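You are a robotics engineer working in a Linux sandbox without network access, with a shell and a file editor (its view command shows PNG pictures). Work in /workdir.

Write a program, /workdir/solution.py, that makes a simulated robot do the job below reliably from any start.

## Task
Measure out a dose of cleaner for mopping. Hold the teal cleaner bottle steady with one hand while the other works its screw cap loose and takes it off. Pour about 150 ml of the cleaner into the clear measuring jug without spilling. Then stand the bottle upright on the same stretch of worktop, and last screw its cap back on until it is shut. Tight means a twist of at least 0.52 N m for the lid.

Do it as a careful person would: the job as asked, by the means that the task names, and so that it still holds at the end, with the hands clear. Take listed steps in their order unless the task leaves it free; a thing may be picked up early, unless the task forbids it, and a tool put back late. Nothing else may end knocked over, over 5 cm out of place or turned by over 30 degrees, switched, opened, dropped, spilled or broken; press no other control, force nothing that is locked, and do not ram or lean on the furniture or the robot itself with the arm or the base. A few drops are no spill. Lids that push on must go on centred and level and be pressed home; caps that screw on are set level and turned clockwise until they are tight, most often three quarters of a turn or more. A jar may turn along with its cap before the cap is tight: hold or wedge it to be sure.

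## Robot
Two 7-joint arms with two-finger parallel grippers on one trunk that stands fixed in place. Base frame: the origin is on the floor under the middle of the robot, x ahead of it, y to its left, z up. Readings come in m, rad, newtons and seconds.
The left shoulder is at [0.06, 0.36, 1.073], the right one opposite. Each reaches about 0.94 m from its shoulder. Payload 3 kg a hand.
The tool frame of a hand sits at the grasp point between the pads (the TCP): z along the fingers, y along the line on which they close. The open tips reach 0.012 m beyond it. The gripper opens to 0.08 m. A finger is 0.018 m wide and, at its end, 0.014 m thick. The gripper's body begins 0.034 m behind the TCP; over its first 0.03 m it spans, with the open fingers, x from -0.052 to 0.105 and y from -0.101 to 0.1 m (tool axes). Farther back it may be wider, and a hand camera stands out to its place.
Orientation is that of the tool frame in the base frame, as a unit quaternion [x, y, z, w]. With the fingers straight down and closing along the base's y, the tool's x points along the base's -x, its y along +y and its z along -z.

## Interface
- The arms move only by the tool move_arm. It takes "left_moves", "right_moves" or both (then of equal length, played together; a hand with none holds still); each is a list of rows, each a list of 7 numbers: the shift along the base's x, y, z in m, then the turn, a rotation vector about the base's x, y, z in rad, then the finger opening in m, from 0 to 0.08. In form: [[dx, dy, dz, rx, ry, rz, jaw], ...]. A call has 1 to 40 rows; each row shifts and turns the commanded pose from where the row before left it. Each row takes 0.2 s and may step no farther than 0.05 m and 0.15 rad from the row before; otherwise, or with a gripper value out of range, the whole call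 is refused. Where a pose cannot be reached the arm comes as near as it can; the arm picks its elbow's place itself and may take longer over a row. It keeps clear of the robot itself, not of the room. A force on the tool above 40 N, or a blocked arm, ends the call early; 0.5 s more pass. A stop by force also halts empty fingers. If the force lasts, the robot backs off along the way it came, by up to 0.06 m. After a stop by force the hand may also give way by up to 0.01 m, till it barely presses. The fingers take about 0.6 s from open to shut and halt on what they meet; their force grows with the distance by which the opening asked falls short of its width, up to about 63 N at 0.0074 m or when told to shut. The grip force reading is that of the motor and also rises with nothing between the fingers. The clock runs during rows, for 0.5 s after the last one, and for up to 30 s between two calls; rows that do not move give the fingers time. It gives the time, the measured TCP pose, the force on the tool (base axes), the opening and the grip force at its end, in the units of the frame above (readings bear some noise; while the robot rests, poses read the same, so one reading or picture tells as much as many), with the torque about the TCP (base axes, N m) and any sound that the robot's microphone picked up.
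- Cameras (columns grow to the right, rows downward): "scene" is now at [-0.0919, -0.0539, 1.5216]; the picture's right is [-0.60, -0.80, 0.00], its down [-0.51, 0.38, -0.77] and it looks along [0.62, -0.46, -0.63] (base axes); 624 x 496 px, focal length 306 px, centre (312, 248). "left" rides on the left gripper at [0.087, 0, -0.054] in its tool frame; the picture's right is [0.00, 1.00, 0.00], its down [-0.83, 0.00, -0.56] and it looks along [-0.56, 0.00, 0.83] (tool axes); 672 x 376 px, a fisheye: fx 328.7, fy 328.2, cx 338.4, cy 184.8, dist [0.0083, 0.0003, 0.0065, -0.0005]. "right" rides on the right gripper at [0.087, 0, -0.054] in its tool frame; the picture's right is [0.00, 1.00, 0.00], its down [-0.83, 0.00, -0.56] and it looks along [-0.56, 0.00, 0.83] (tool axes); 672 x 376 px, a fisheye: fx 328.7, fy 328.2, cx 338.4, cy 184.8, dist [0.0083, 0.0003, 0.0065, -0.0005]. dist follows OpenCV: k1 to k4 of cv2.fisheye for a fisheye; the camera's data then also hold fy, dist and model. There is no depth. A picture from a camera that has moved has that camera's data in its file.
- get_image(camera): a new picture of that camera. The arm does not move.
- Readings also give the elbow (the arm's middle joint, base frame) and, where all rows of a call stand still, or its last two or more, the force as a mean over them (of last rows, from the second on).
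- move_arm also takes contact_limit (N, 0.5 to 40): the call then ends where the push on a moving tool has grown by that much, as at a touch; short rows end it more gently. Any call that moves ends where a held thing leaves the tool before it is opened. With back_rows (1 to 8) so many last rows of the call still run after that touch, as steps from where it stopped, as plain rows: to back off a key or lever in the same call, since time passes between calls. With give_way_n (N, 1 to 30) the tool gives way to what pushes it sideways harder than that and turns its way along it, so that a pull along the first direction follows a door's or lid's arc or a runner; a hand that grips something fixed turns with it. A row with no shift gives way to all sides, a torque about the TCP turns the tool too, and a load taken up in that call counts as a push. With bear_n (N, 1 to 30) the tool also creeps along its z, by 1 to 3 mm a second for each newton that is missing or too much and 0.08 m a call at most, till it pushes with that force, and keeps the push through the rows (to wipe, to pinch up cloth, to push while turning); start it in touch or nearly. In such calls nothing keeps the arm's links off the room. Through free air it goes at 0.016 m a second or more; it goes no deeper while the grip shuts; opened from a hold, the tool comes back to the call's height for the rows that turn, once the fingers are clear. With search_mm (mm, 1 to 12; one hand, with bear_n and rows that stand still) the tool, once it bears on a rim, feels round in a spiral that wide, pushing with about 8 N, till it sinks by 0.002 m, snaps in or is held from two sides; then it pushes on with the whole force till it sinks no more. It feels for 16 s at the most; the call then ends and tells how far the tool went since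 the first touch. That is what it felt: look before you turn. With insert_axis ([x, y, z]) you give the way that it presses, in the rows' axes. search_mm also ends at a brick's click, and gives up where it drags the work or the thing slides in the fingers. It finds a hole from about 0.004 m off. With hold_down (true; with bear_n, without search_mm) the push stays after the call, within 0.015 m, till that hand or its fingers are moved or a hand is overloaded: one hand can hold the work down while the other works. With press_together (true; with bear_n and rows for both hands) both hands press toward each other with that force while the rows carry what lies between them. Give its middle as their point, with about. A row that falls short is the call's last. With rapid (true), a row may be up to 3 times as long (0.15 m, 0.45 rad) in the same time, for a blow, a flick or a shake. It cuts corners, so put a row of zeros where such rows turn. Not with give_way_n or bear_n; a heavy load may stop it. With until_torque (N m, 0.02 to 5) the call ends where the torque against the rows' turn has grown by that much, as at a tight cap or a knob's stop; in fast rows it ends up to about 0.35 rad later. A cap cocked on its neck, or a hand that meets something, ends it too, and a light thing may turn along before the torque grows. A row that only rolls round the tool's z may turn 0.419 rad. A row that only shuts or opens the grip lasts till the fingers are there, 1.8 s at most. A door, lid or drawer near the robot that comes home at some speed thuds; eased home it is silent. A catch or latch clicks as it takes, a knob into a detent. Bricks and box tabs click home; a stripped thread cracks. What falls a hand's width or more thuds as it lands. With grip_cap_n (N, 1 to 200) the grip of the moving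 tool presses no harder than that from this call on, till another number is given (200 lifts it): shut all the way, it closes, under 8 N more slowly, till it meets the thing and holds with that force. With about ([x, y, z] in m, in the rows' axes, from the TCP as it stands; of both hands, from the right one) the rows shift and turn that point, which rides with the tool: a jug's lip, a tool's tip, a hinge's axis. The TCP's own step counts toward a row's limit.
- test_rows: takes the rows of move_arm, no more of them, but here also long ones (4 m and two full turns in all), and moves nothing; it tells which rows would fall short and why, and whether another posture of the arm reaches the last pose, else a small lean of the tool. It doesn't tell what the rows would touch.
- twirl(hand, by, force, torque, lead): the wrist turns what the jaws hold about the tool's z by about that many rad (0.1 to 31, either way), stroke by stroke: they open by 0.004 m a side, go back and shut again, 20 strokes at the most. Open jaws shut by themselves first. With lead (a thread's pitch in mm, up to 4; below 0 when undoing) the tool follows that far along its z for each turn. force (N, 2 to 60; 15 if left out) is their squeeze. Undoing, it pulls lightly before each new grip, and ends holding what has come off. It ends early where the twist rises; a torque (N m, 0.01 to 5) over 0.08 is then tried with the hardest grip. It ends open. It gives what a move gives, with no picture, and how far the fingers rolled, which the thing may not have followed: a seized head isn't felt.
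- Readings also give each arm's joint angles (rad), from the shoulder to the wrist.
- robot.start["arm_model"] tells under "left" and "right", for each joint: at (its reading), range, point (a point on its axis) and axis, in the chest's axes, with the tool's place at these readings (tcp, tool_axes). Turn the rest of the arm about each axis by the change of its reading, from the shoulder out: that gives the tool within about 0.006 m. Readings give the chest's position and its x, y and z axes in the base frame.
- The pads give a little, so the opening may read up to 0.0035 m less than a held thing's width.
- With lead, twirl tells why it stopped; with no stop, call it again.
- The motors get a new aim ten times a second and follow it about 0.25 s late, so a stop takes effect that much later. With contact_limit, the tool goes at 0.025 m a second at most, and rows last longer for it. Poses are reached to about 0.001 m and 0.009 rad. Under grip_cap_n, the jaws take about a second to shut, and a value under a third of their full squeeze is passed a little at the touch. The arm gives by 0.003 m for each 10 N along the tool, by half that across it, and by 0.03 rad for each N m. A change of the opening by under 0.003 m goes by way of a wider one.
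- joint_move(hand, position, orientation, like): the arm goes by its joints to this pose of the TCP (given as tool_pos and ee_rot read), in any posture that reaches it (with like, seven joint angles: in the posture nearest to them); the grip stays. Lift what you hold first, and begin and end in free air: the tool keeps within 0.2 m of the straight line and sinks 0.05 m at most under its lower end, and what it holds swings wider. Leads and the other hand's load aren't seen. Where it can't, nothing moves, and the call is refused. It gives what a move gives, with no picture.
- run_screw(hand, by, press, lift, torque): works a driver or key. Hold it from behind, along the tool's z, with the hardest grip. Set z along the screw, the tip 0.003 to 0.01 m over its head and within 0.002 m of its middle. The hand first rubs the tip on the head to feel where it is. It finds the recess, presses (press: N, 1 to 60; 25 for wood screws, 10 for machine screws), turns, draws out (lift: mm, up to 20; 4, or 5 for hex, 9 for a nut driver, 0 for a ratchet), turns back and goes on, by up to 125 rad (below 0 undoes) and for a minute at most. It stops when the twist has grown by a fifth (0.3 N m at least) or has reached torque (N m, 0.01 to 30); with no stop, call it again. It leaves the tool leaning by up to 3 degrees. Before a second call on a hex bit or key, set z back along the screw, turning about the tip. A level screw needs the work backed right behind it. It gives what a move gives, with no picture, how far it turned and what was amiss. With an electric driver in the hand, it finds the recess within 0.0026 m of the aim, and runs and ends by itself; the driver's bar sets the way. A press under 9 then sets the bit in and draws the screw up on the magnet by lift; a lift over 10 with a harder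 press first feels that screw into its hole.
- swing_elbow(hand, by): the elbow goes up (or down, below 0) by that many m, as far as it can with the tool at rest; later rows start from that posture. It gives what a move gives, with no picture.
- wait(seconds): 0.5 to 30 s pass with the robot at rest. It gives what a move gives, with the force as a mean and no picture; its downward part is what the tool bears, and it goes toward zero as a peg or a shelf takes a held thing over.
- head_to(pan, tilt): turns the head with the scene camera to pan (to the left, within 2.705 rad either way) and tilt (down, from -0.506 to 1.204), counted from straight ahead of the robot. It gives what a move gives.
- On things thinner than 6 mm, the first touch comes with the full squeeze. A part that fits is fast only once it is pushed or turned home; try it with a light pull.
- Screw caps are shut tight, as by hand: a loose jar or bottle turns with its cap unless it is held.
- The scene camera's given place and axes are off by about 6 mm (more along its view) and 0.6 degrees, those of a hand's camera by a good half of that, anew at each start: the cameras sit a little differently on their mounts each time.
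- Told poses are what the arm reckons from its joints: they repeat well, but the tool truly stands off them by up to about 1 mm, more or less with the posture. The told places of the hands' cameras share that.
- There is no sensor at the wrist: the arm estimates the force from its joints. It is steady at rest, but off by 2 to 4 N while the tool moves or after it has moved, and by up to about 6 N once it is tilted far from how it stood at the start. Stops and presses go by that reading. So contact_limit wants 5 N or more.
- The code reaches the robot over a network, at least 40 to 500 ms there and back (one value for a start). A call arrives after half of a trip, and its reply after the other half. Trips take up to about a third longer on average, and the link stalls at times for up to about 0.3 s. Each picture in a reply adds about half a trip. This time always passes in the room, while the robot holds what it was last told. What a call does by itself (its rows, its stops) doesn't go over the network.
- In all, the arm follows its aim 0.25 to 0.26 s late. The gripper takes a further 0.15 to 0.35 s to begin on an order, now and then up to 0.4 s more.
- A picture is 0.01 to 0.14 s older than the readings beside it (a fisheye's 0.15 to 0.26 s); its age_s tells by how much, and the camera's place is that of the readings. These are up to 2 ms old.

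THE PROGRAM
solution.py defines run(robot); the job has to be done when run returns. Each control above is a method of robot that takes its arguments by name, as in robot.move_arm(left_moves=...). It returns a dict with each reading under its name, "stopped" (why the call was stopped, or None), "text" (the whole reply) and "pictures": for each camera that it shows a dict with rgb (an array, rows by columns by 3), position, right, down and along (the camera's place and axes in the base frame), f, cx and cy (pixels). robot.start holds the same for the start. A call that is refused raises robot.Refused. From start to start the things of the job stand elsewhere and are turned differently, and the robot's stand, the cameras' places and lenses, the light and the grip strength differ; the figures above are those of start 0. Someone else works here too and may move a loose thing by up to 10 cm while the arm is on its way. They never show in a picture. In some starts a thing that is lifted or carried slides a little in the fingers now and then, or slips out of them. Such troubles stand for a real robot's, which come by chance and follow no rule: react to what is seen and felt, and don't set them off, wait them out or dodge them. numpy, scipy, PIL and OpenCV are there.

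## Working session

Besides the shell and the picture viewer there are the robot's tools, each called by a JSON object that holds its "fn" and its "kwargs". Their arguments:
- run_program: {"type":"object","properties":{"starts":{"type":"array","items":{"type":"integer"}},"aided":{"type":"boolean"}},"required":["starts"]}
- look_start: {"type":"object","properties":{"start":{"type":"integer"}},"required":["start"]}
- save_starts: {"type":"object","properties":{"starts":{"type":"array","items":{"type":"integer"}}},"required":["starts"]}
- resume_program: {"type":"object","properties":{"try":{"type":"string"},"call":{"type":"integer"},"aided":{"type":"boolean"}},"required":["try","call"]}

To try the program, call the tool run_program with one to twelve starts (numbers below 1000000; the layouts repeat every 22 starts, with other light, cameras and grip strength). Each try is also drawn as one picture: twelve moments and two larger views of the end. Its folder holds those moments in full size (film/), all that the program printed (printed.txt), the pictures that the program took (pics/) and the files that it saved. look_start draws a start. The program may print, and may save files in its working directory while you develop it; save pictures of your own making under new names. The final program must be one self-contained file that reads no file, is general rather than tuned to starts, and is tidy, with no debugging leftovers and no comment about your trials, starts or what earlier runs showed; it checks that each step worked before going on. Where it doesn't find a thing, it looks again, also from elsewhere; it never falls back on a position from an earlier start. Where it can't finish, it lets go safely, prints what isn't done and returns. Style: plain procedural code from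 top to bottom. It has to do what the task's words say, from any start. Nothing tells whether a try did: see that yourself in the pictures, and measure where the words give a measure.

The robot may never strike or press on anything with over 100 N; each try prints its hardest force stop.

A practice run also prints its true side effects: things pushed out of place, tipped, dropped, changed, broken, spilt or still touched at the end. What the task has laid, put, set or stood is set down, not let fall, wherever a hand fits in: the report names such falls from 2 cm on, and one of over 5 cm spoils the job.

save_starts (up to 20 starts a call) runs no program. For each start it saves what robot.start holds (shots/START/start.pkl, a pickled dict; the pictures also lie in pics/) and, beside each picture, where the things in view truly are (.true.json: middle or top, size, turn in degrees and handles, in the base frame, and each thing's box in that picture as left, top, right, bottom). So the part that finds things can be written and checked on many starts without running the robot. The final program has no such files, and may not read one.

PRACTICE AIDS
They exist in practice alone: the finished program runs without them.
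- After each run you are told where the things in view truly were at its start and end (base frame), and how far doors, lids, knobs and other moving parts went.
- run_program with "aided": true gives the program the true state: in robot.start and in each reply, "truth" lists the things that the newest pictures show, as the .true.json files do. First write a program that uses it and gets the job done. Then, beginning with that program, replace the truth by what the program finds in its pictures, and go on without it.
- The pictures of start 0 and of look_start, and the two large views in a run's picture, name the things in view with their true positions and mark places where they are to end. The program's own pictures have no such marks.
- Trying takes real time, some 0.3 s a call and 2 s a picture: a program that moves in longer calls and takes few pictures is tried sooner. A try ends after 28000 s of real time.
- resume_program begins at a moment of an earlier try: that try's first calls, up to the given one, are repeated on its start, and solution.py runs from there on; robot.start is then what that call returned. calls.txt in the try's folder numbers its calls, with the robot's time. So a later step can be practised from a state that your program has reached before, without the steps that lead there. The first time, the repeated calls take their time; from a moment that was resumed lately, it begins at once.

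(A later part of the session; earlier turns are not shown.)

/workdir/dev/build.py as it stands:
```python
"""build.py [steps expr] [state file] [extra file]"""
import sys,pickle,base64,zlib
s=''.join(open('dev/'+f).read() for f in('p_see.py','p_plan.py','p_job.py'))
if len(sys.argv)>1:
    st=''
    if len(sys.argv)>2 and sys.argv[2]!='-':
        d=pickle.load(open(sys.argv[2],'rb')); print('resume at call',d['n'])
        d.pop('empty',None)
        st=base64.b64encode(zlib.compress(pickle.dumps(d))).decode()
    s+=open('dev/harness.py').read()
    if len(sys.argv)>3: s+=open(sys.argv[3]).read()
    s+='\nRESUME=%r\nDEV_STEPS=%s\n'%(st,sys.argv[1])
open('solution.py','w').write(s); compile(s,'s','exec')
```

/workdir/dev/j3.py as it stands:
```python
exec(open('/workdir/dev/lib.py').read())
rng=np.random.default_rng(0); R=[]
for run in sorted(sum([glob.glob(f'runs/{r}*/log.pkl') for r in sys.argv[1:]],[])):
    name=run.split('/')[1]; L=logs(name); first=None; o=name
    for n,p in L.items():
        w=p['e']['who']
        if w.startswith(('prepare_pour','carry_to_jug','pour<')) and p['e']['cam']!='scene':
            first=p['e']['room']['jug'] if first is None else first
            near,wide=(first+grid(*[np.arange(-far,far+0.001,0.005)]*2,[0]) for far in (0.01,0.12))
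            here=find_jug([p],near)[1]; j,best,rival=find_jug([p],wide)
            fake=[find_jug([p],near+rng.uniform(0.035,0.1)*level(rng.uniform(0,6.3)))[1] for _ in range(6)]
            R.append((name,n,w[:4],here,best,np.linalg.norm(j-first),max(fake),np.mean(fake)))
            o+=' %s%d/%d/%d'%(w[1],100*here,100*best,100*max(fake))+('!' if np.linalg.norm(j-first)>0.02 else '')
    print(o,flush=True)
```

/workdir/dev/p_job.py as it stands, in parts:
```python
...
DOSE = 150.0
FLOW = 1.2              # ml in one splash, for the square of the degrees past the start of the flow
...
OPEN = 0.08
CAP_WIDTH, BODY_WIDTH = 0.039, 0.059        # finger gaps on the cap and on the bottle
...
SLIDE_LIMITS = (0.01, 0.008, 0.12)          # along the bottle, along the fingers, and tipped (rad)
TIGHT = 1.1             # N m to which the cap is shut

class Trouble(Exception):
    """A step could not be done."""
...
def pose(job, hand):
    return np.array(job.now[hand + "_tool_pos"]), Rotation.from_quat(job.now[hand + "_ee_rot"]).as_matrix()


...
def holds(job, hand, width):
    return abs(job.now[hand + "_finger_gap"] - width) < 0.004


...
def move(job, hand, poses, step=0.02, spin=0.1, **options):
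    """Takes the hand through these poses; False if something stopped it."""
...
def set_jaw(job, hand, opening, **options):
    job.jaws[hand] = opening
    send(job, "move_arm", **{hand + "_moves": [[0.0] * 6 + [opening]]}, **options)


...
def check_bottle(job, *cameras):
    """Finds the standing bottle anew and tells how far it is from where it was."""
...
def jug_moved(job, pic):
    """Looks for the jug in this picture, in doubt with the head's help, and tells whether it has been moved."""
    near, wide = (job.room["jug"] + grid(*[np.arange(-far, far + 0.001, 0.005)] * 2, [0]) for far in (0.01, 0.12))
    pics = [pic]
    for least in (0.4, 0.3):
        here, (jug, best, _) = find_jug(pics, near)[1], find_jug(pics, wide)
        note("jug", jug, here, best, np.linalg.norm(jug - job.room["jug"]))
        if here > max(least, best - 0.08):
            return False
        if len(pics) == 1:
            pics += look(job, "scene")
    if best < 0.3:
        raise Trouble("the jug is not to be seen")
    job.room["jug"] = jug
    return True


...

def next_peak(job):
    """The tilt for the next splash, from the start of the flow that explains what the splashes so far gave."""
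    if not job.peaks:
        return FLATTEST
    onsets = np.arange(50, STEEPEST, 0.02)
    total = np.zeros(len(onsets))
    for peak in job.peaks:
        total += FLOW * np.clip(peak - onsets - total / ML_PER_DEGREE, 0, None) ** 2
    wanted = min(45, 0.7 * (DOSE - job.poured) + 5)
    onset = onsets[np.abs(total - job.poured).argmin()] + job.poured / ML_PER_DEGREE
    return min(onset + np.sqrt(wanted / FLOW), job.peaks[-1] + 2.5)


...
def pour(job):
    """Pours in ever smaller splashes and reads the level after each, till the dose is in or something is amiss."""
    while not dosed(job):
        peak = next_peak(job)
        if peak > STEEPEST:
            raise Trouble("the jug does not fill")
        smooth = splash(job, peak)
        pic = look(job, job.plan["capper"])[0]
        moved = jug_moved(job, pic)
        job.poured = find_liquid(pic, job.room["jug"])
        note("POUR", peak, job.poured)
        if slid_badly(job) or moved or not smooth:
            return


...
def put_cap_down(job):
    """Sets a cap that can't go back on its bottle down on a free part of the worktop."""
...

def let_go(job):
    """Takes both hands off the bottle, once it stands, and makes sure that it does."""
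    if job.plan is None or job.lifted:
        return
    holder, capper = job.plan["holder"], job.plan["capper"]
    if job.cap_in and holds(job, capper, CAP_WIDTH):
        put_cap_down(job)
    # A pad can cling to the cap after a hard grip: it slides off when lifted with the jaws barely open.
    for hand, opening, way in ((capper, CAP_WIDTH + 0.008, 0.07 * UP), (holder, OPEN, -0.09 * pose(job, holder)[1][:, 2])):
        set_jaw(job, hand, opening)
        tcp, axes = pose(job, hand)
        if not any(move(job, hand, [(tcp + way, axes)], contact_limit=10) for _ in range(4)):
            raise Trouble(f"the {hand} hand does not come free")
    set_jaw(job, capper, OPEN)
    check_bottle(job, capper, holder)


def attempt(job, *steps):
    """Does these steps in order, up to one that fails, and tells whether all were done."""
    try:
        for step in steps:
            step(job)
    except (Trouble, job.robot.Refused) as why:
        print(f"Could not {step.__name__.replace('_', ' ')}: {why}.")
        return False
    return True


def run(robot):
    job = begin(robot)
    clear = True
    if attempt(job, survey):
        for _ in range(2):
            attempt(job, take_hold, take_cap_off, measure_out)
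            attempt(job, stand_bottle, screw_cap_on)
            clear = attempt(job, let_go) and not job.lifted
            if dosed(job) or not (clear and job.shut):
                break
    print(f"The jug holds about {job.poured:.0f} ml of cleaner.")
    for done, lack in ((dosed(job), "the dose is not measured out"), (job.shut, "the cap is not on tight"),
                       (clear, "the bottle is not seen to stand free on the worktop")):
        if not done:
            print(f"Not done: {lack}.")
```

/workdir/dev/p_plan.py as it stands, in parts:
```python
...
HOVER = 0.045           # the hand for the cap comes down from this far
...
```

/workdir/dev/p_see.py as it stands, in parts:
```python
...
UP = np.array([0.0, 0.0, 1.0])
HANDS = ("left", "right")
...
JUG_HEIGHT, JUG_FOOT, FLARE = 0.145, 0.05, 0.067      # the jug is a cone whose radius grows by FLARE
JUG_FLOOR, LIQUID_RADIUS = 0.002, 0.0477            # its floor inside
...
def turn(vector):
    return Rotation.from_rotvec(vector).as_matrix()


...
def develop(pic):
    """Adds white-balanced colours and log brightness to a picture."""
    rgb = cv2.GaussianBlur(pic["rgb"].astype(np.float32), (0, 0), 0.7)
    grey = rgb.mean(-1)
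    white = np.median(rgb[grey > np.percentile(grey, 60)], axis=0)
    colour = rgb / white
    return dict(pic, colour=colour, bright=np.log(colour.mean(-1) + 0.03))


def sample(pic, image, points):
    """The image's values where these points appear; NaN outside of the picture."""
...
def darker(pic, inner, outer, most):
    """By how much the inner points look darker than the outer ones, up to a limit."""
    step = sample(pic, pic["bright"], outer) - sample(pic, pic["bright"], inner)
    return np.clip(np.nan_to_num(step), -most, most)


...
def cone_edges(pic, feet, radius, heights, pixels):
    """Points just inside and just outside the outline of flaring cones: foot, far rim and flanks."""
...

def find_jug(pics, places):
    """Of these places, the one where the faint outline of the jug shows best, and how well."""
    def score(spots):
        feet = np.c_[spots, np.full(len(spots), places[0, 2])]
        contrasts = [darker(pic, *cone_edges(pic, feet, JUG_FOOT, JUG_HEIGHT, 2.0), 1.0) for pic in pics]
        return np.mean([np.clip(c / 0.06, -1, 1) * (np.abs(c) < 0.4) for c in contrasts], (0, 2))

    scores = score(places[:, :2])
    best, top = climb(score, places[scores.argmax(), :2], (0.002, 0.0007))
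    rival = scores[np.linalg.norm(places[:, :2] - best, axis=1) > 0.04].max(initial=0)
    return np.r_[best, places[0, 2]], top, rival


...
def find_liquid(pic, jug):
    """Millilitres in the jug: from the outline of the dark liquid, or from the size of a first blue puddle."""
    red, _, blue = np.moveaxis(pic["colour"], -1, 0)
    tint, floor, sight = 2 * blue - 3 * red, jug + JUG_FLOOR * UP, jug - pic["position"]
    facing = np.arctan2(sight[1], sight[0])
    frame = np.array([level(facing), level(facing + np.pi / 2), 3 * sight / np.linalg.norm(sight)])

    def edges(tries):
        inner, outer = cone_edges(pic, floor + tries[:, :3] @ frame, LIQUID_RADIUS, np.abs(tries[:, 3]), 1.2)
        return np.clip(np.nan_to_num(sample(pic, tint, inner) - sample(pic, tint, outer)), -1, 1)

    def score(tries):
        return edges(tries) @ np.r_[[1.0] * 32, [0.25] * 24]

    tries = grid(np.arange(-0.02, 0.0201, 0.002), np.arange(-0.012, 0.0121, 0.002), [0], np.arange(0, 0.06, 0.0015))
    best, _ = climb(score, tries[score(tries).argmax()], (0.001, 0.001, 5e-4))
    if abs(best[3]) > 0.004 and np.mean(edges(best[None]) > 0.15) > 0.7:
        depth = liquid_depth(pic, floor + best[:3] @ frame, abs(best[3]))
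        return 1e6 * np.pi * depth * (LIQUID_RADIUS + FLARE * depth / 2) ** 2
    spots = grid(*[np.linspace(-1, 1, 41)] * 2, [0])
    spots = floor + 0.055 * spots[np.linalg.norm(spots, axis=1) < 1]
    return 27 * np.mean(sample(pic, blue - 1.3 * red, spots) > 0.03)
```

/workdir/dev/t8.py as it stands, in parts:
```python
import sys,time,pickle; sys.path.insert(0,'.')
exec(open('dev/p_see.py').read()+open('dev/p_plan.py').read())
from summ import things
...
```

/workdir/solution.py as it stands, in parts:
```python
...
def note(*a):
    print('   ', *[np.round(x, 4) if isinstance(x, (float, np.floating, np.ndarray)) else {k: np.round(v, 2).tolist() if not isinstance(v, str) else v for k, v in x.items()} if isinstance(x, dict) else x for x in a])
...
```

```bash
cd /workdir; python3 - <<'E'
def rep(a,b):
    global s
    assert s.count(a)==1,(s.count(a),a)
    s=s.replace(a,b)
p='dev/p_see.py'; s=open(p).read()
rep('''    """Adds white-balanced colours and log brightness to a picture."""''','''    """Adds white-balanced colours, log brightness and a measure of dark blue to a picture."""''')
rep('''bright=np.log(colour.mean(-1) + 0.03))''','''bright=np.log(colour.mean(-1) + 0.03), tint=colour @ np.float32([-3, 0, 2]))''')
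rep('''def find_jug(pics, places):
    """Of these places, the one where the faint outline of the jug shows best, and how well."""
    def score(spots):
        feet = np.c_[spots, np.full(len(spots), places[0, 2])]
        contrasts = [darker(pic, *cone_edges(pic, feet, JUG_FOOT, JUG_HEIGHT, 2.0), 1.0) for pic in pics]
        return np.mean([np.clip(c / 0.06, -1, 1) * (np.abs(c) < 0.4) for c in contrasts], (0, 2))
''','''def liquid_edges(pic, floors, depths, pixels):
    """By how much it looks more like the liquid inside its outline than outside, point by point."""
    inner, outer = cone_edges(pic, floors, LIQUID_RADIUS, depths, pixels)
    return np.clip(np.nan_to_num(sample(pic, pic["tint"], inner) - sample(pic, pic["tint"], outer)), -1, 1)


def find_jug(pics, places, ml=0.0):
    """Of these places, the one where the faint outline of the jug and what is in it show best, and how well."""
    def score(spots):
        feet = np.c_[spots, np.full(len(spots), places[0, 2])]
        contrasts = [darker(pic, *cone_edges(pic, feet, JUG_FOOT, JUG_HEIGHT, 2.0), 1.0) for pic in pics]
        glass = np.mean([np.clip(c / 0.06, -1, 1) * (np.abs(c) < 0.4) for c in contrasts], (0, 2))
        if ml < 15:
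            return glass
        depth = 1e-6 * ml / (np.pi * LIQUID_RADIUS ** 2)
        return glass + np.mean([liquid_edges(pic, feet + JUG_FLOOR * UP, depth, 4.0) for pic in pics], (0, 2))
''')
rep('''    tint, floor, sight = 2 * blue - 3 * red, jug + JUG_FLOOR * UP, jug - pic["position"]''','''    floor, sight = jug + JUG_FLOOR * UP, jug - pic["position"]''')
rep('''        inner, outer = cone_edges(pic, floor + tries[:, :3] @ frame, LIQUID_RADIUS, np.abs(tries[:, 3]), 1.2)
        return np.clip(np.nan_to_num(sample(pic, tint, inner) - sample(pic, tint, outer)), -1, 1)
''','''        return liquid_edges(pic, floor + tries[:, :3] @ frame, np.abs(tries[:, 3]), 1.2)
''')
open(p,'w').write(s)

p='dev/p_job.py'; s=open(p).read()
rep("TIGHT = 1.1 ","TIGHT = 0.8 ")
rep("find_jug(pics, near)[1], find_jug(pics, wide)","find_jug(pics, near, job.poured)[1], find_jug(pics, wide, job.poured)")
rep('''    wanted = min(45, 0.7 * (DOSE - job.poured) + 5)
''','')
rep("np.sqrt(wanted / FLOW)","np.sqrt(next_helping(job) / FLOW)")
rep('''def next_peak(job):''','''def next_helping(job):
    return min(45, 0.7 * (DOSE - job.poured) + 5)


def next_peak(job):''')
rep('''        job.poured = find_liquid(pic, job.room["jug"])
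''','''        seen = find_liquid(pic, job.room["jug"])
        # The level cannot fall: after such a misreading the splash is taken to have given what it was meant to.
        job.poured = seen if seen > job.poured - 10 else job.poured + next_helping(job)
''')
old=s[s.index('def let_go(job):'):s.index('def attempt(job')]
rep(old,'''def draw_back(job, hand, by):
    tcp, axes = pose(job, hand)
    for _ in range(3):
        if move(job, hand, [(tcp + by, axes)], contact_limit=10) or np.linalg.norm(pose(job, hand)[0] - tcp) > HOVER:
            return
    raise Trouble(f"the {hand} hand does not come free")


def let_go_of_cap(job):
    """Takes the hand off the cap. A pad that clings to it drags the opening hand along, and is rolled off first."""
    if job.plan is None:
        return
    hand = job.plan["capper"]
    if job.cap_in and holds(job, hand, CAP_WIDTH):
        put_cap_down(job)
    for roll in (-0.5, 0.5, 0.5, -0.5):
        set_jaw(job, hand, 0.05)
        tcp, axes = pose(job, hand)
        set_jaw(job, hand, 0.064)
        if np.linalg.norm(pose(job, hand)[0] - tcp) < 0.0007:
            break
        set_jaw(job, hand, CAP_WIDTH + 0.003)
        move(job, hand, [(tcp, turn(roll * UP) @ axes)])
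    set_jaw(job, hand, OPEN)
    draw_back(job, hand, 0.07 * UP)


def let_go_of_bottle(job):
    """Takes the hand off the bottle, if it is down, and makes sure that it stands."""
    if job.lifted:
        raise Trouble("it is not on the worktop")
    if job.plan is not None:
        holder = job.plan["holder"]
        set_jaw(job, holder, OPEN)
        draw_back(job, holder, -0.09 * pose(job, holder)[1][:, 2])
    check_bottle(job, *HANDS)


''')
rep('''            clear = attempt(job, let_go) and not job.lifted
''','''            clear = attempt(job, let_go_of_cap) & attempt(job, let_go_of_bottle)
''')
open(p,'w').write(s)
E
sed -i 's/here=find_jug(\[p\],near)\[1\]; j,best,rival=find_jug(\[p\],wide)/here=find_jug([p],near,ml)[1]; j,best,rival=find_jug([p],wide,ml)/; s/level(rng.uniform(0,6.3)))\[1\]/level(rng.uniform(0,6.3)),ml)[1]/; s/first=None; o=name/first=None; o=name; ml=0/; s/^            R.append.*/            if w[1]=="o": ml=find_liquid(p,first)/' dev/j3.py
sed -i "s/+('!' if np.linalg.norm(j-first)>0.02 else '')/+('!' if np.linalg.norm(j-first)>0.02 else '')+('(%d)'%(1000*np.linalg.norm(j-first)) if ml>100 else '')/" dev/j3.py
(OMP_NUM_THREADS=1 python3 dev/j3.py 024_start11 024_start99 > /tmp/a.txt & OMP_NUM_THREADS=1 python3 dev/j3.py 026_start20[4578] 026_start21 > /tmp/b.txt; wait); cat /tmp/a.txt /tmp/b.txt | cut -c1-300
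```

```text
024_start110 r78/78/28 a78/78/28 a77/77/31 a74/74/26 o77/77/38 o76/76/40 o76/76/22 o76/76/30 o76/76/26 o175/175/39 o145/145/24 o145/145/21(4) o146/146/42(3)
024_start111 r62/62/24 a57/57/33 a63/63/38 a63/63/40 o56/56/41 o58/58/47 o61/61/32 o60/60/29 o60/45/21! o143/143/84 o120/120/35 o115/115/49(10) o112/112/77(9)
024_start112 r96/96/35 r97/97/30 a97/97/31 a96/96/18 a95/95/34 o97/97/21 o95/95/18 o95/95/22 o95/95/29 o95/95/29 o175/175/29 o149/149/49(1) o153/153/51(2) o152/152/51(2)
024_start113 r79/79/36 a82/82/34 a82/82/25 a82/82/42 o81/81/39 o82/82/39 o79/79/46 o82/82/45 o83/83/35 o148/148/29 o148/148/72 o153/153/51(4) o147/147/72(3)
024_start114 r95/95/22 a95/95/28 a95/95/32 r95/95/34 a94/94/27 a94/94/37 a94/94/21 o95/95/26 o94/94/33 o94/94/28 r94/94/26 a94/94/37 a94/94/29 a94/94/22 o93/93/27 o94/94/30 o180/180/66 o157/157/27(4) o163/163/36(3) r165/165/48(5) r163/163/26(3) a162/162/55(3) a165/165/24(3) a167/167/55(5) o164/164/5
024_start99 r84/84/27 a86/86/33 a84/84/31 a83/83/34 o83/83/23 o82/82/22 o85/85/36 o84/84/28 o83/83/27 o180/180/30 o153/153/40 o154/154/46(10) o155/155/50(9)
026_start204 r80/80/42 a81/81/39 a81/81/26 a80/80/28 o81/81/36 o80/80/43 o80/80/34 o80/80/40 o79/79/40 o136/136/55 o142/142/68 o127/127/32(7) o132/132/95(6)
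026_start205 r55/55/35 a53/53/38 a57/57/39 a54/54/40 o54/54/38 o57/57/29 o58/58/11 o54/54/21 o61/61/12 o145/145/73 o122/122/42 o119/119/30(3) o120/120/55(2)
026_start207 r62/62/23 a62/62/38 a61/61/39 a62/62/21 o62/62/22 o61/61/39 o63/63/29 o61/61/24 o64/64/42 o146/146/68 o128/128/53 o126/126/32(5) o130/130/45(5) r140/140/54(5) r134/134/42(5) a129/129/27(5) a124/124/27(3) a132/132/29(5) o114/114/44(9)
026_start208 r90/90/24 a90/90/20 a90/90/25 a90/90/41 o89/89/24 o90/90/22 o90/90/17 o91/91/31 o90/90/22 o89/89/35 o143/143/23(5) o150/150/46(4) o150/150/45(5)
026_start210 r89/89/41 a84/84/27 a85/85/48 a86/86/45 o85/85/30 o87/87/31 o85/85/41 o86/86/32 o84/84/28 o175/175/46 o147/147/52 o153/153/48(3) o153/153/40(5)
026_start211 r83/83/29 a83/83/28 a83/83/23 a83/83/36 o82/82/29 o83/83/24 o83/83/28 o83/83/45 o73/73/36 o163/163/33 o141/141/44 o138/138/54(5) o148/148/44(5)
```

```bash
cd /workdir; python3 - <<'E'
s=open('dev/build.py').read()
s=s.replace("if len(sys.argv)>1:\n","if len(sys.argv)==1:\n    import re; s=re.sub(r'(?m)^ *(note\\(|pic\\[\"dbg\"\\]).*\\n','',s); assert 'note(' not in s and 'dbg' not in s\nelse:\n",1)
open('dev/build.py','w').write(s)
E
python3 dev/build.py && wc solution.py && python3 dev/build.py None
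```

```text
 1375  8537 64434 solution.py
```

{"fn": "run_program", "kwargs": {"starts": [212,213,214,215,216,217,218,219,220,221,222,207], "aided": true}}

```text
start 212: the program ran to its end; ended at 303 s after 117 calls; force stops 0; side effects: none; picture: runs/030_start212/film.png
truly, at the start (base frame, m): cleaner bottle middle [0.586, 0.273, 1.034], turned 108.0 degrees; measuring jug middle [0.603, -0.157, 0.982], turned 99.0 degrees; left tea point worktop top [0.838, 0.072, 0.91], turned -90.0 degrees; lid middle [0.586, 0.273, 1.149], turned 108.0 degrees
truly, at the end (base frame, m): cleaner bottle middle [0.612, 0.057, 1.034], turned -178.0 degrees; measuring jug middle [0.603, -0.157, 0.982], turned 99.0 degrees; left tea point worktop top [0.838, 0.072, 0.91], turned -90.0 degrees; lid middle [0.612, 0.057, 1.15], turned -95.0 degrees; kettle switch middle [0.821, 0.135, 0.948], turned to 0.0 degrees (shut 0.0, open 14.0); kettle lid middle [0.919, 0.187, 1.125], turned to -0.0 degrees (shut 0.0, open 82.0); kettle middle [0.918, 0.159, 1.024], turned -90.0 degrees
truly, parts that move: kettle lid turns from 0 (shut) to 82 (open) degrees: -0 at the start, -0 to -0 on the way, -0 at the end; kettle switch turns from 0 (shut) to 14 (open) degrees: 0 at the start, 0 to 0 on the way, 0 at the end
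ml [0, 0, 0, 4, 20, 48, 96, 136, 149] |

start 213: the program ran to its end; ended at 330 s after 110 calls; force stops 0; side effects: none; picture: runs/030_start213/film.png
truly, at the start (base frame, m): cleaner bottle middle [0.595, 0.021, 1.034], turned 68.0 degrees; measuring jug middle [0.727, -0.209, 0.982], turned 92.0 degrees; left tea point worktop top [0.838, 0.122, 0.91], turned -90.0 degrees; lid middle [0.595, 0.021, 1.149], turned 68.0 degrees
truly, at the end (base frame, m): cleaner bottle middle [0.611, -0.039, 1.034], turned 33.0 degrees; measuring jug middle [0.727, -0.209, 0.982], turned 92.0 degrees; left tea point worktop top [0.838, 0.122, 0.91], turned -90.0 degrees; lid middle [0.611, -0.039, 1.149], turned 33.0 degrees; kettle switch middle [0.821, 0.185, 0.948], turned to 0.0 degrees (shut 0.0, open 14.0); kitchen roll middle [0.968, -0.098, 1.025], turned 180.0 degrees; kettle lid middle [0.919, 0.237, 1.125], turned to -0.0 degrees (shut 0.0, open 82.0)
truly, parts that move: kettle switch turns from 0 (shut) to 14 (open) degrees: 0 at the start, 0 to 0 on the way, 0 at the end; kettle lid turns from 0 (shut) to 82 (open) degrees: -0 at the start, -0 to -0 on the way, -0 at the end
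ml [0, 0, 0, 5, 18, 54, 102, 132, 143, 154] |

start 214: the program ran to its end; ended at 313 s after 115 calls; force stops 0; side effects: none; picture: runs/030_start214/film.png
truly, at the start (base frame, m): cleaner bottle middle [0.629, -0.018, 1.034], turned -135.0 degrees; measuring jug middle [0.885, -0.166, 0.982], turned -154.0 degrees; left tea point worktop top [0.838, 0.122, 0.91], turned -90.0 degrees; lid middle [0.629, -0.018, 1.149], turned -135.0 degrees
truly, at the end (base frame, m): cleaner bottle middle [0.695, -0.079, 1.034], turned -134.0 degrees; measuring jug middle [0.885, -0.166, 0.982], turned -154.0 degrees; left tea point worktop top [0.838, 0.122, 0.91], turned -90.0 degrees; lid middle [0.695, -0.079, 1.15], turned -67.0 degrees; kettle lid middle [0.919, 0.237, 1.125], turned to -0.0 degrees (shut 0.0, open 82.0); kettle switch middle [0.821, 0.185, 0.948], turned to 0.0 degrees (shut 0.0, open 14.0); kitchen roll middle [1.067, -0.098, 1.025], turned 180.0 degrees; kettle middle [0.918, 0.209, 1.024], turned -90.0 degrees
truly, parts that move: kettle switch turns from 0 (shut) to 14 (open) degrees: 0 at the start, 0 to 0 on the way, 0 at the end; kettle lid turns from 0 (shut) to 82 (open) degrees: -0 at the start, -0 to -0 on the way, -0 at the end; tap spout turns from 0 (shut) to 60 (open) degrees: 0 at the start, 0 to 0 on the way, 0 at the end
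ml [0, 0, 0, 4, 19, 45, 93, 133, 148] |

start 215: the program ran to its end; ended at 292 s after 113 calls; force stops 0; side effects: none; picture: runs/030_start215/film.png
truly, at the start (base frame, m): cleaner bottle middle [0.692, 0.159, 1.034], turned 142.0 degrees; measuring jug middle [0.86, -0.229, 0.982], turned 9.0 degrees; left tea point worktop top [0.838, 0.072, 0.91], turned -90.0 degrees; lid middle [0.692, 0.159, 1.149], turned 142.0 degrees; kettle lid middle [0.919, 0.187, 1.125], turned to -0.0 degrees (shut 0.0, open 82.0)
truly, at the end (base frame, m): cleaner bottle middle [0.696, -0.088, 1.034], turned -151.0 degrees; measuring jug middle [0.86, -0.229, 0.982], turned 9.0 degrees; left tea point worktop top [0.838, 0.072, 0.91], turned -90.0 degrees; lid middle [0.696, -0.088, 1.149], turned -123.0 degrees; kettle switch middle [0.821, 0.135, 0.948], turned to 0.0 degrees (shut 0.0, open 14.0); kettle lid middle [0.919, 0.187, 1.125], turned to -0.0 degrees (shut 0.0, open 82.0); kitchen roll middle [1.008, -0.021, 1.025], turned -180.0 degrees; kettle middle [0.918, 0.159, 1.024], turned -90.0 degrees
truly, parts that move: kettle lid turns from 0 (shut) to 82 (open) degrees: -0 at the start, -0 to -0 on the way, -0 at the end; kettle switch turns from 0 (shut) to 14 (open) degrees: 0 at the start, 0 to 0 on the way, 0 at the end; tap spout turns from 0 (shut) to 60 (open) degrees: 0 at the start, 0 to 0 on the way, 0 at the end
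ml [0, 0, 0, 5, 21, 53, 111, 133, 151] |

start 216: the program ran to its end; ended at 295 s after 109 calls; force stops 0; side effects: none; picture: runs/030_start216/film.png
truly, at the start (base frame, m): cleaner bottle middle [0.576, 0.399, 1.034], turned 5.0 degrees; measuring jug middle [0.756, -0.146, 0.982], turned -46.0 degrees; left tea point worktop top [0.838, 0.122, 0.91], turned -90.0 degrees; lid middle [0.576, 0.399, 1.149], turned 5.0 degrees
truly, at the end (base frame, m): cleaner bottle middle [0.605, 0.019, 1.034], turned 39.0 degrees; measuring jug middle [0.756, -0.146, 0.982], turned -46.0 degrees; left tea point worktop top [0.838, 0.122, 0.91], turned -90.0 degrees; lid middle [0.605, 0.019, 1.149], turned 108.0 degrees; kettle switch middle [0.821, 0.185, 0.948], turned to 0.0 degrees (shut 0.0, open 14.0); kettle lid middle [0.919, 0.237, 1.125], turned to -0.0 degrees (shut 0.0, open 82.0); kettle middle [0.918, 0.209, 1.024], turned -90.0 degrees
truly, parts that move: kettle lid turns from 0 (shut) to 82 (open) degrees: -0 at the start, -0 to -0 on the way, -0 at the end; kettle switch turns from 0 (shut) to 14 (open) degrees: 0 at the start, 0 to 0 on the way, 0 at the end
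ml [0, 0, 0, 4, 21, 50, 100, 139, 147] |

start 217: the program ran to its end; ended at 317 s after 117 calls; force stops 0; side effects: none; picture: runs/030_start217/film.png
truly, at the start (base frame, m): cleaner bottle middle [0.617, 0.212, 1.034], turned -160.0 degrees; measuring jug middle [0.702, -0.018, 0.982], turned 132.0 degrees; left tea point worktop top [0.838, 0.122, 0.91], turned -90.0 degrees; lid middle [0.617, 0.212, 1.149], turned -160.0 degrees
truly, at the end (base frame, m): cleaner bottle middle [0.609, 0.14, 1.034], turned 140.0 degrees; measuring jug middle [0.702, -0.018, 0.982], turned 132.0 degrees; left tea point worktop top [0.838, 0.122, 0.91], turned -90.0 degrees; lid middle [0.609, 0.14, 1.15], turned 0.0 degrees; kettle switch middle [0.821, 0.185, 0.948], turned to 0.0 degrees (shut 0.0, open 14.0); kettle lid middle [0.919, 0.237, 1.125], turned to -0.0 degrees (shut 0.0, open 82.0); kettle middle [0.918, 0.209, 1.024], turned -90.0 degrees; kettle base middle [0.918, 0.24, 0.921], turned -90.0 degrees
truly, parts that move: kettle lid turns from 0 (shut) to 82 (open) degrees: -0 at the start, -0 to -0 on the way, -0 at the end; kettle switch turns from 0 (shut) to 14 (open) degrees: 0 at the start, 0 to 0 on the way, 0 at the end
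ml [0, 0, 0, 4, 19, 36, 93, 121, 142, 147] |

start 218: the program ran to its end; ended at 359 s after 139 calls; force stops 0; side effects: none; picture: runs/030_start218/film.png
truly, at the start (base frame, m): cleaner bottle middle [0.634, 0.245, 1.034], turned 41.0 degrees; measuring jug middle [0.812, -0.106, 0.982], turned 13.0 degrees; left tea point worktop top [0.838, 0.072, 0.91], turned -90.0 degrees; lid middle [0.634, 0.245, 1.149], turned 41.0 degrees
truly, at the end (base frame, m): cleaner bottle middle [0.622, 0.036, 1.034], turned 37.0 degrees; measuring jug middle [0.812, -0.106, 0.982], turned 13.0 degrees; left tea point worktop top [0.838, 0.072, 0.91], turned -90.0 degrees; lid middle [0.622, 0.036, 1.15], turned 135.0 degrees; kettle switch middle [0.821, 0.135, 0.948], turned to 0.0 degrees (shut 0.0, open 14.0); kettle lid middle [0.919, 0.187, 1.125], turned to -0.0 degrees (shut 0.0, open 82.0); kettle middle [0.918, 0.159, 1.024], turned -90.0 degrees
truly, parts that move: kettle lid turns from 0 (shut) to 82 (open) degrees: -0 at the start, -0 to -0 on the way, -0 at the end; kettle switch turns from 0 (shut) to 14 (open) degrees: 0 at the start, 0 to 0 on the way, 0 at the end
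ml [0, 0, 0, 5, 44, 43, 84, 125, 139, 144, 152] |

start 219: the program ran to its end; ended at 302 s after 115 calls; force stops 0; side effects: none; picture: runs/030_start219/film.png
truly, at the start (base frame, m): cleaner bottle middle [0.681, 0.34, 1.034], turned -170.0 degrees; measuring jug middle [0.614, -0.147, 0.982], turned -34.0 degrees; left tea point worktop top [0.838, 0.122, 0.91], turned -90.0 degrees; lid middle [0.681, 0.34, 1.149], turned -170.0 degrees
truly, at the end (base frame, m): cleaner bottle middle [0.614, 0.083, 1.034], turned 175.0 degrees; measuring jug middle [0.614, -0.147, 0.982], turned -34.0 degrees; left tea point worktop top [0.838, 0.122, 0.91], turned -90.0 degrees; lid middle [0.614, 0.083, 1.149], turned -141.0 degrees; kettle switch middle [0.821, 0.185, 0.948], turned to 0.0 degrees (shut 0.0, open 14.0); kettle lid middle [0.919, 0.237, 1.125], turned to -0.0 degrees (shut 0.0, open 82.0); kitchen roll middle [0.863, -0.098, 1.025], turned 180.0 degrees; kettle middle [0.918, 0.209, 1.024], turned -90.0 degrees
truly, parts that move: kettle lid turns from 0 (shut) to 82 (open) degrees: -0 at the start, -0 to -0 on the way, -0 at the end; kettle switch turns from 0 (shut) to 14 (open) degrees: 0 at the start, 0 to 0 on the way, 0 at the end
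ml [0, 0, 0, 5, 19, 49, 98, 135, 149] |

start 220: the program ran to its end; ended at 283 s after 109 calls; force stops 0; side effects: none; picture: runs/030_start220/film.png
truly, at the start (base frame, m): cleaner bottle middle [0.555, -0.268, 1.034], turned -58.0 degrees; measuring jug middle [0.499, -0.516, 0.982], turned 47.0 degrees; left tea point worktop top [0.644, -0.541, 0.91], turned -135.0 degrees; lid middle [0.555, -0.268, 1.149], turned -58.0 degrees
truly, at the end (base frame, m): cleaner bottle middle [0.554, -0.3, 1.034], turned -5.0 degrees; measuring jug middle [0.499, -0.516, 0.982], turned 47.0 degrees; left tea point worktop top [0.644, -0.541, 0.91], turned -135.0 degrees; lid middle [0.554, -0.3, 1.149], turned 92.0 degrees; kettle switch middle [0.676, -0.485, 0.948], turned to 0.0 degrees (shut 0.0, open 14.0); kettle lid middle [0.782, -0.517, 1.125], turned to -0.0 degrees (shut 0.0, open 82.0); kettle middle [0.762, -0.537, 1.024], turned -135.0 degrees; kettle base middle [0.784, -0.514, 0.921], turned -135.0 degrees
truly, parts that move: kettle lid turns from 0 (shut) to 82 (open) degrees: -0 at the start, -0 to -0 on the way, -0 at the end; kettle switch turns from 0 (shut) to 14 (open) degrees: 0 at the start, 0 to 0 on the way, 0 at the end
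ml [0, 0, 0, 5, 18, 42, 92, 133, 147] |

start 221: the program ran to its end; ended at 473 s after 191 calls; force stops 0; side effects: jug was pushed out of place; picture: runs/030_start221/film.png
truly, at the start (base frame, m): cleaner bottle middle [0.597, 0.348, 1.034], turned -119.0 degrees; measuring jug middle [0.592, -0.081, 0.982], turned 106.0 degrees; left tea point worktop top [0.838, 0.172, 0.91], turned -90.0 degrees; lid middle [0.597, 0.348, 1.149], turned -119.0 degrees
truly, at the end (base frame, m): cleaner bottle middle [0.609, 0.137, 1.034], turned 160.0 degrees; measuring jug middle [0.599, -0.143, 0.982], turned 128.0 degrees; left tea point worktop top [0.838, 0.172, 0.91], turned -90.0 degrees; kitchen roll middle [1.008, -0.018, 1.025], turned -180.0 degrees; kettle switch middle [0.821, 0.235, 0.948], turned to 0.0 degrees (shut 0.0, open 14.0); kettle lid middle [0.919, 0.287, 1.125], turned to -0.0 degrees (shut 0.0, open 82.0); lid middle [0.69, -0.215, 0.924], turned -112.0 degrees; kettle middle [0.918, 0.259, 1.024], turned -90.0 degrees; kettle base middle [0.918, 0.29, 0.921], turned -90.0 degrees
truly, parts that move: kettle lid turns from 0 (shut) to 82 (open) degrees: -0 at the start, -0 to -0 on the way, -0 at the end; kettle switch turns from 0 (shut) to 14 (open) degrees: 0 at the start, 0 to 0 on the way, 0 at the end
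ml [0, 0, 0, 4, 4] | Could not measure out: the jug is not to be seen. Could not pick up cap: it is lost. Could not measure out: found no way to pour into the jug. Could not screw cap on: the cap is not in the hand. Not done: the dose is not measured out. Not done: the cap is not on tight.

start 222: the program ran to its end; ended at 293 s after 124 calls; force stops 0; side effects: none; picture: runs/030_start222/film.png
truly, at the start (base frame, m): cleaner bottle middle [0.609, 0.297, 1.034], turned 68.0 degrees; measuring jug middle [0.678, -0.018, 0.982], turned -173.0 degrees; left tea point worktop top [0.838, 0.172, 0.91], turned -90.0 degrees; lid middle [0.609, 0.297, 1.149], turned 68.0 degrees
truly, at the end (base frame, m): cleaner bottle middle [0.695, 0.213, 1.034], turned -17.0 degrees; measuring jug middle [0.678, -0.018, 0.982], turned -173.0 degrees; left tea point worktop top [0.838, 0.172, 0.91], turned -90.0 degrees; lid middle [0.695, 0.213, 1.149], turned 59.0 degrees; kettle switch middle [0.821, 0.235, 0.948], turned to 0.0 degrees (shut 0.0, open 14.0); kettle lid middle [0.919, 0.287, 1.125], turned to -0.0 degrees (shut 0.0, open 82.0); kettle middle [0.918, 0.259, 1.024], turned -90.0 degrees; kettle base middle [0.918, 0.29, 0.921], turned -90.0 degrees
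truly, parts that move: kettle lid turns from 0 (shut) to 82 (open) degrees: -0 at the start, -0 to -0 on the way, -0 at the end; kettle switch turns from 0 (shut) to 14 (open) degrees: 0 at the start, 0 to 0 on the way, 0 at the end
ml [0, 0, 0, 3, 16, 44, 99, 141, 149] |

start 207: the program ran to its end; ended at 527 s after 116 calls; force stops 0; side effects: none; picture: runs/030_start207/film.png
truly, at the start (base frame, m): cleaner bottle middle [0.602, 0.193, 1.034], turned 176.0 degrees; measuring jug middle [0.649, -0.077, 0.982], turned -17.0 degrees; left tea point worktop top [0.838, 0.122, 0.91], turned -90.0 degrees; lid middle [0.602, 0.193, 1.149], turned 176.0 degrees; kettle lid middle [0.919, 0.237, 1.125], turned to -0.0 degrees (shut 0.0, open 82.0)
truly, at the end (base frame, m): cleaner bottle middle [0.607, 0.133, 1.034], turned 170.0 degrees; measuring jug middle [0.649, -0.077, 0.982], turned -17.0 degrees; left tea point worktop top [0.838, 0.122, 0.91], turned -90.0 degrees; lid middle [0.607, 0.133, 1.153], turned -24.0 degrees; kettle switch middle [0.821, 0.185, 0.948], turned to 0.0 degrees (shut 0.0, open 14.0); kettle lid middle [0.919, 0.237, 1.125], turned to -0.0 degrees (shut 0.0, open 82.0); kettle middle [0.918, 0.209, 1.024], turned -90.0 degrees; kettle base middle [0.918, 0.24, 0.921], turned -90.0 degrees
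truly, parts that move: kettle lid turns from 0 (shut) to 82 (open) degrees: -0 at the start, -0 to -0 on the way, -0 at the end; kettle switch turns from 0 (shut) to 14 (open) degrees: 0 at the start, 0 to 0 on the way, 0 at the end
ml [0, 0, 0, 4, 22, 51, 97, 130, 146] | Could not screw cap on: the cap does not come off. Not done: the cap is not on tight.
```

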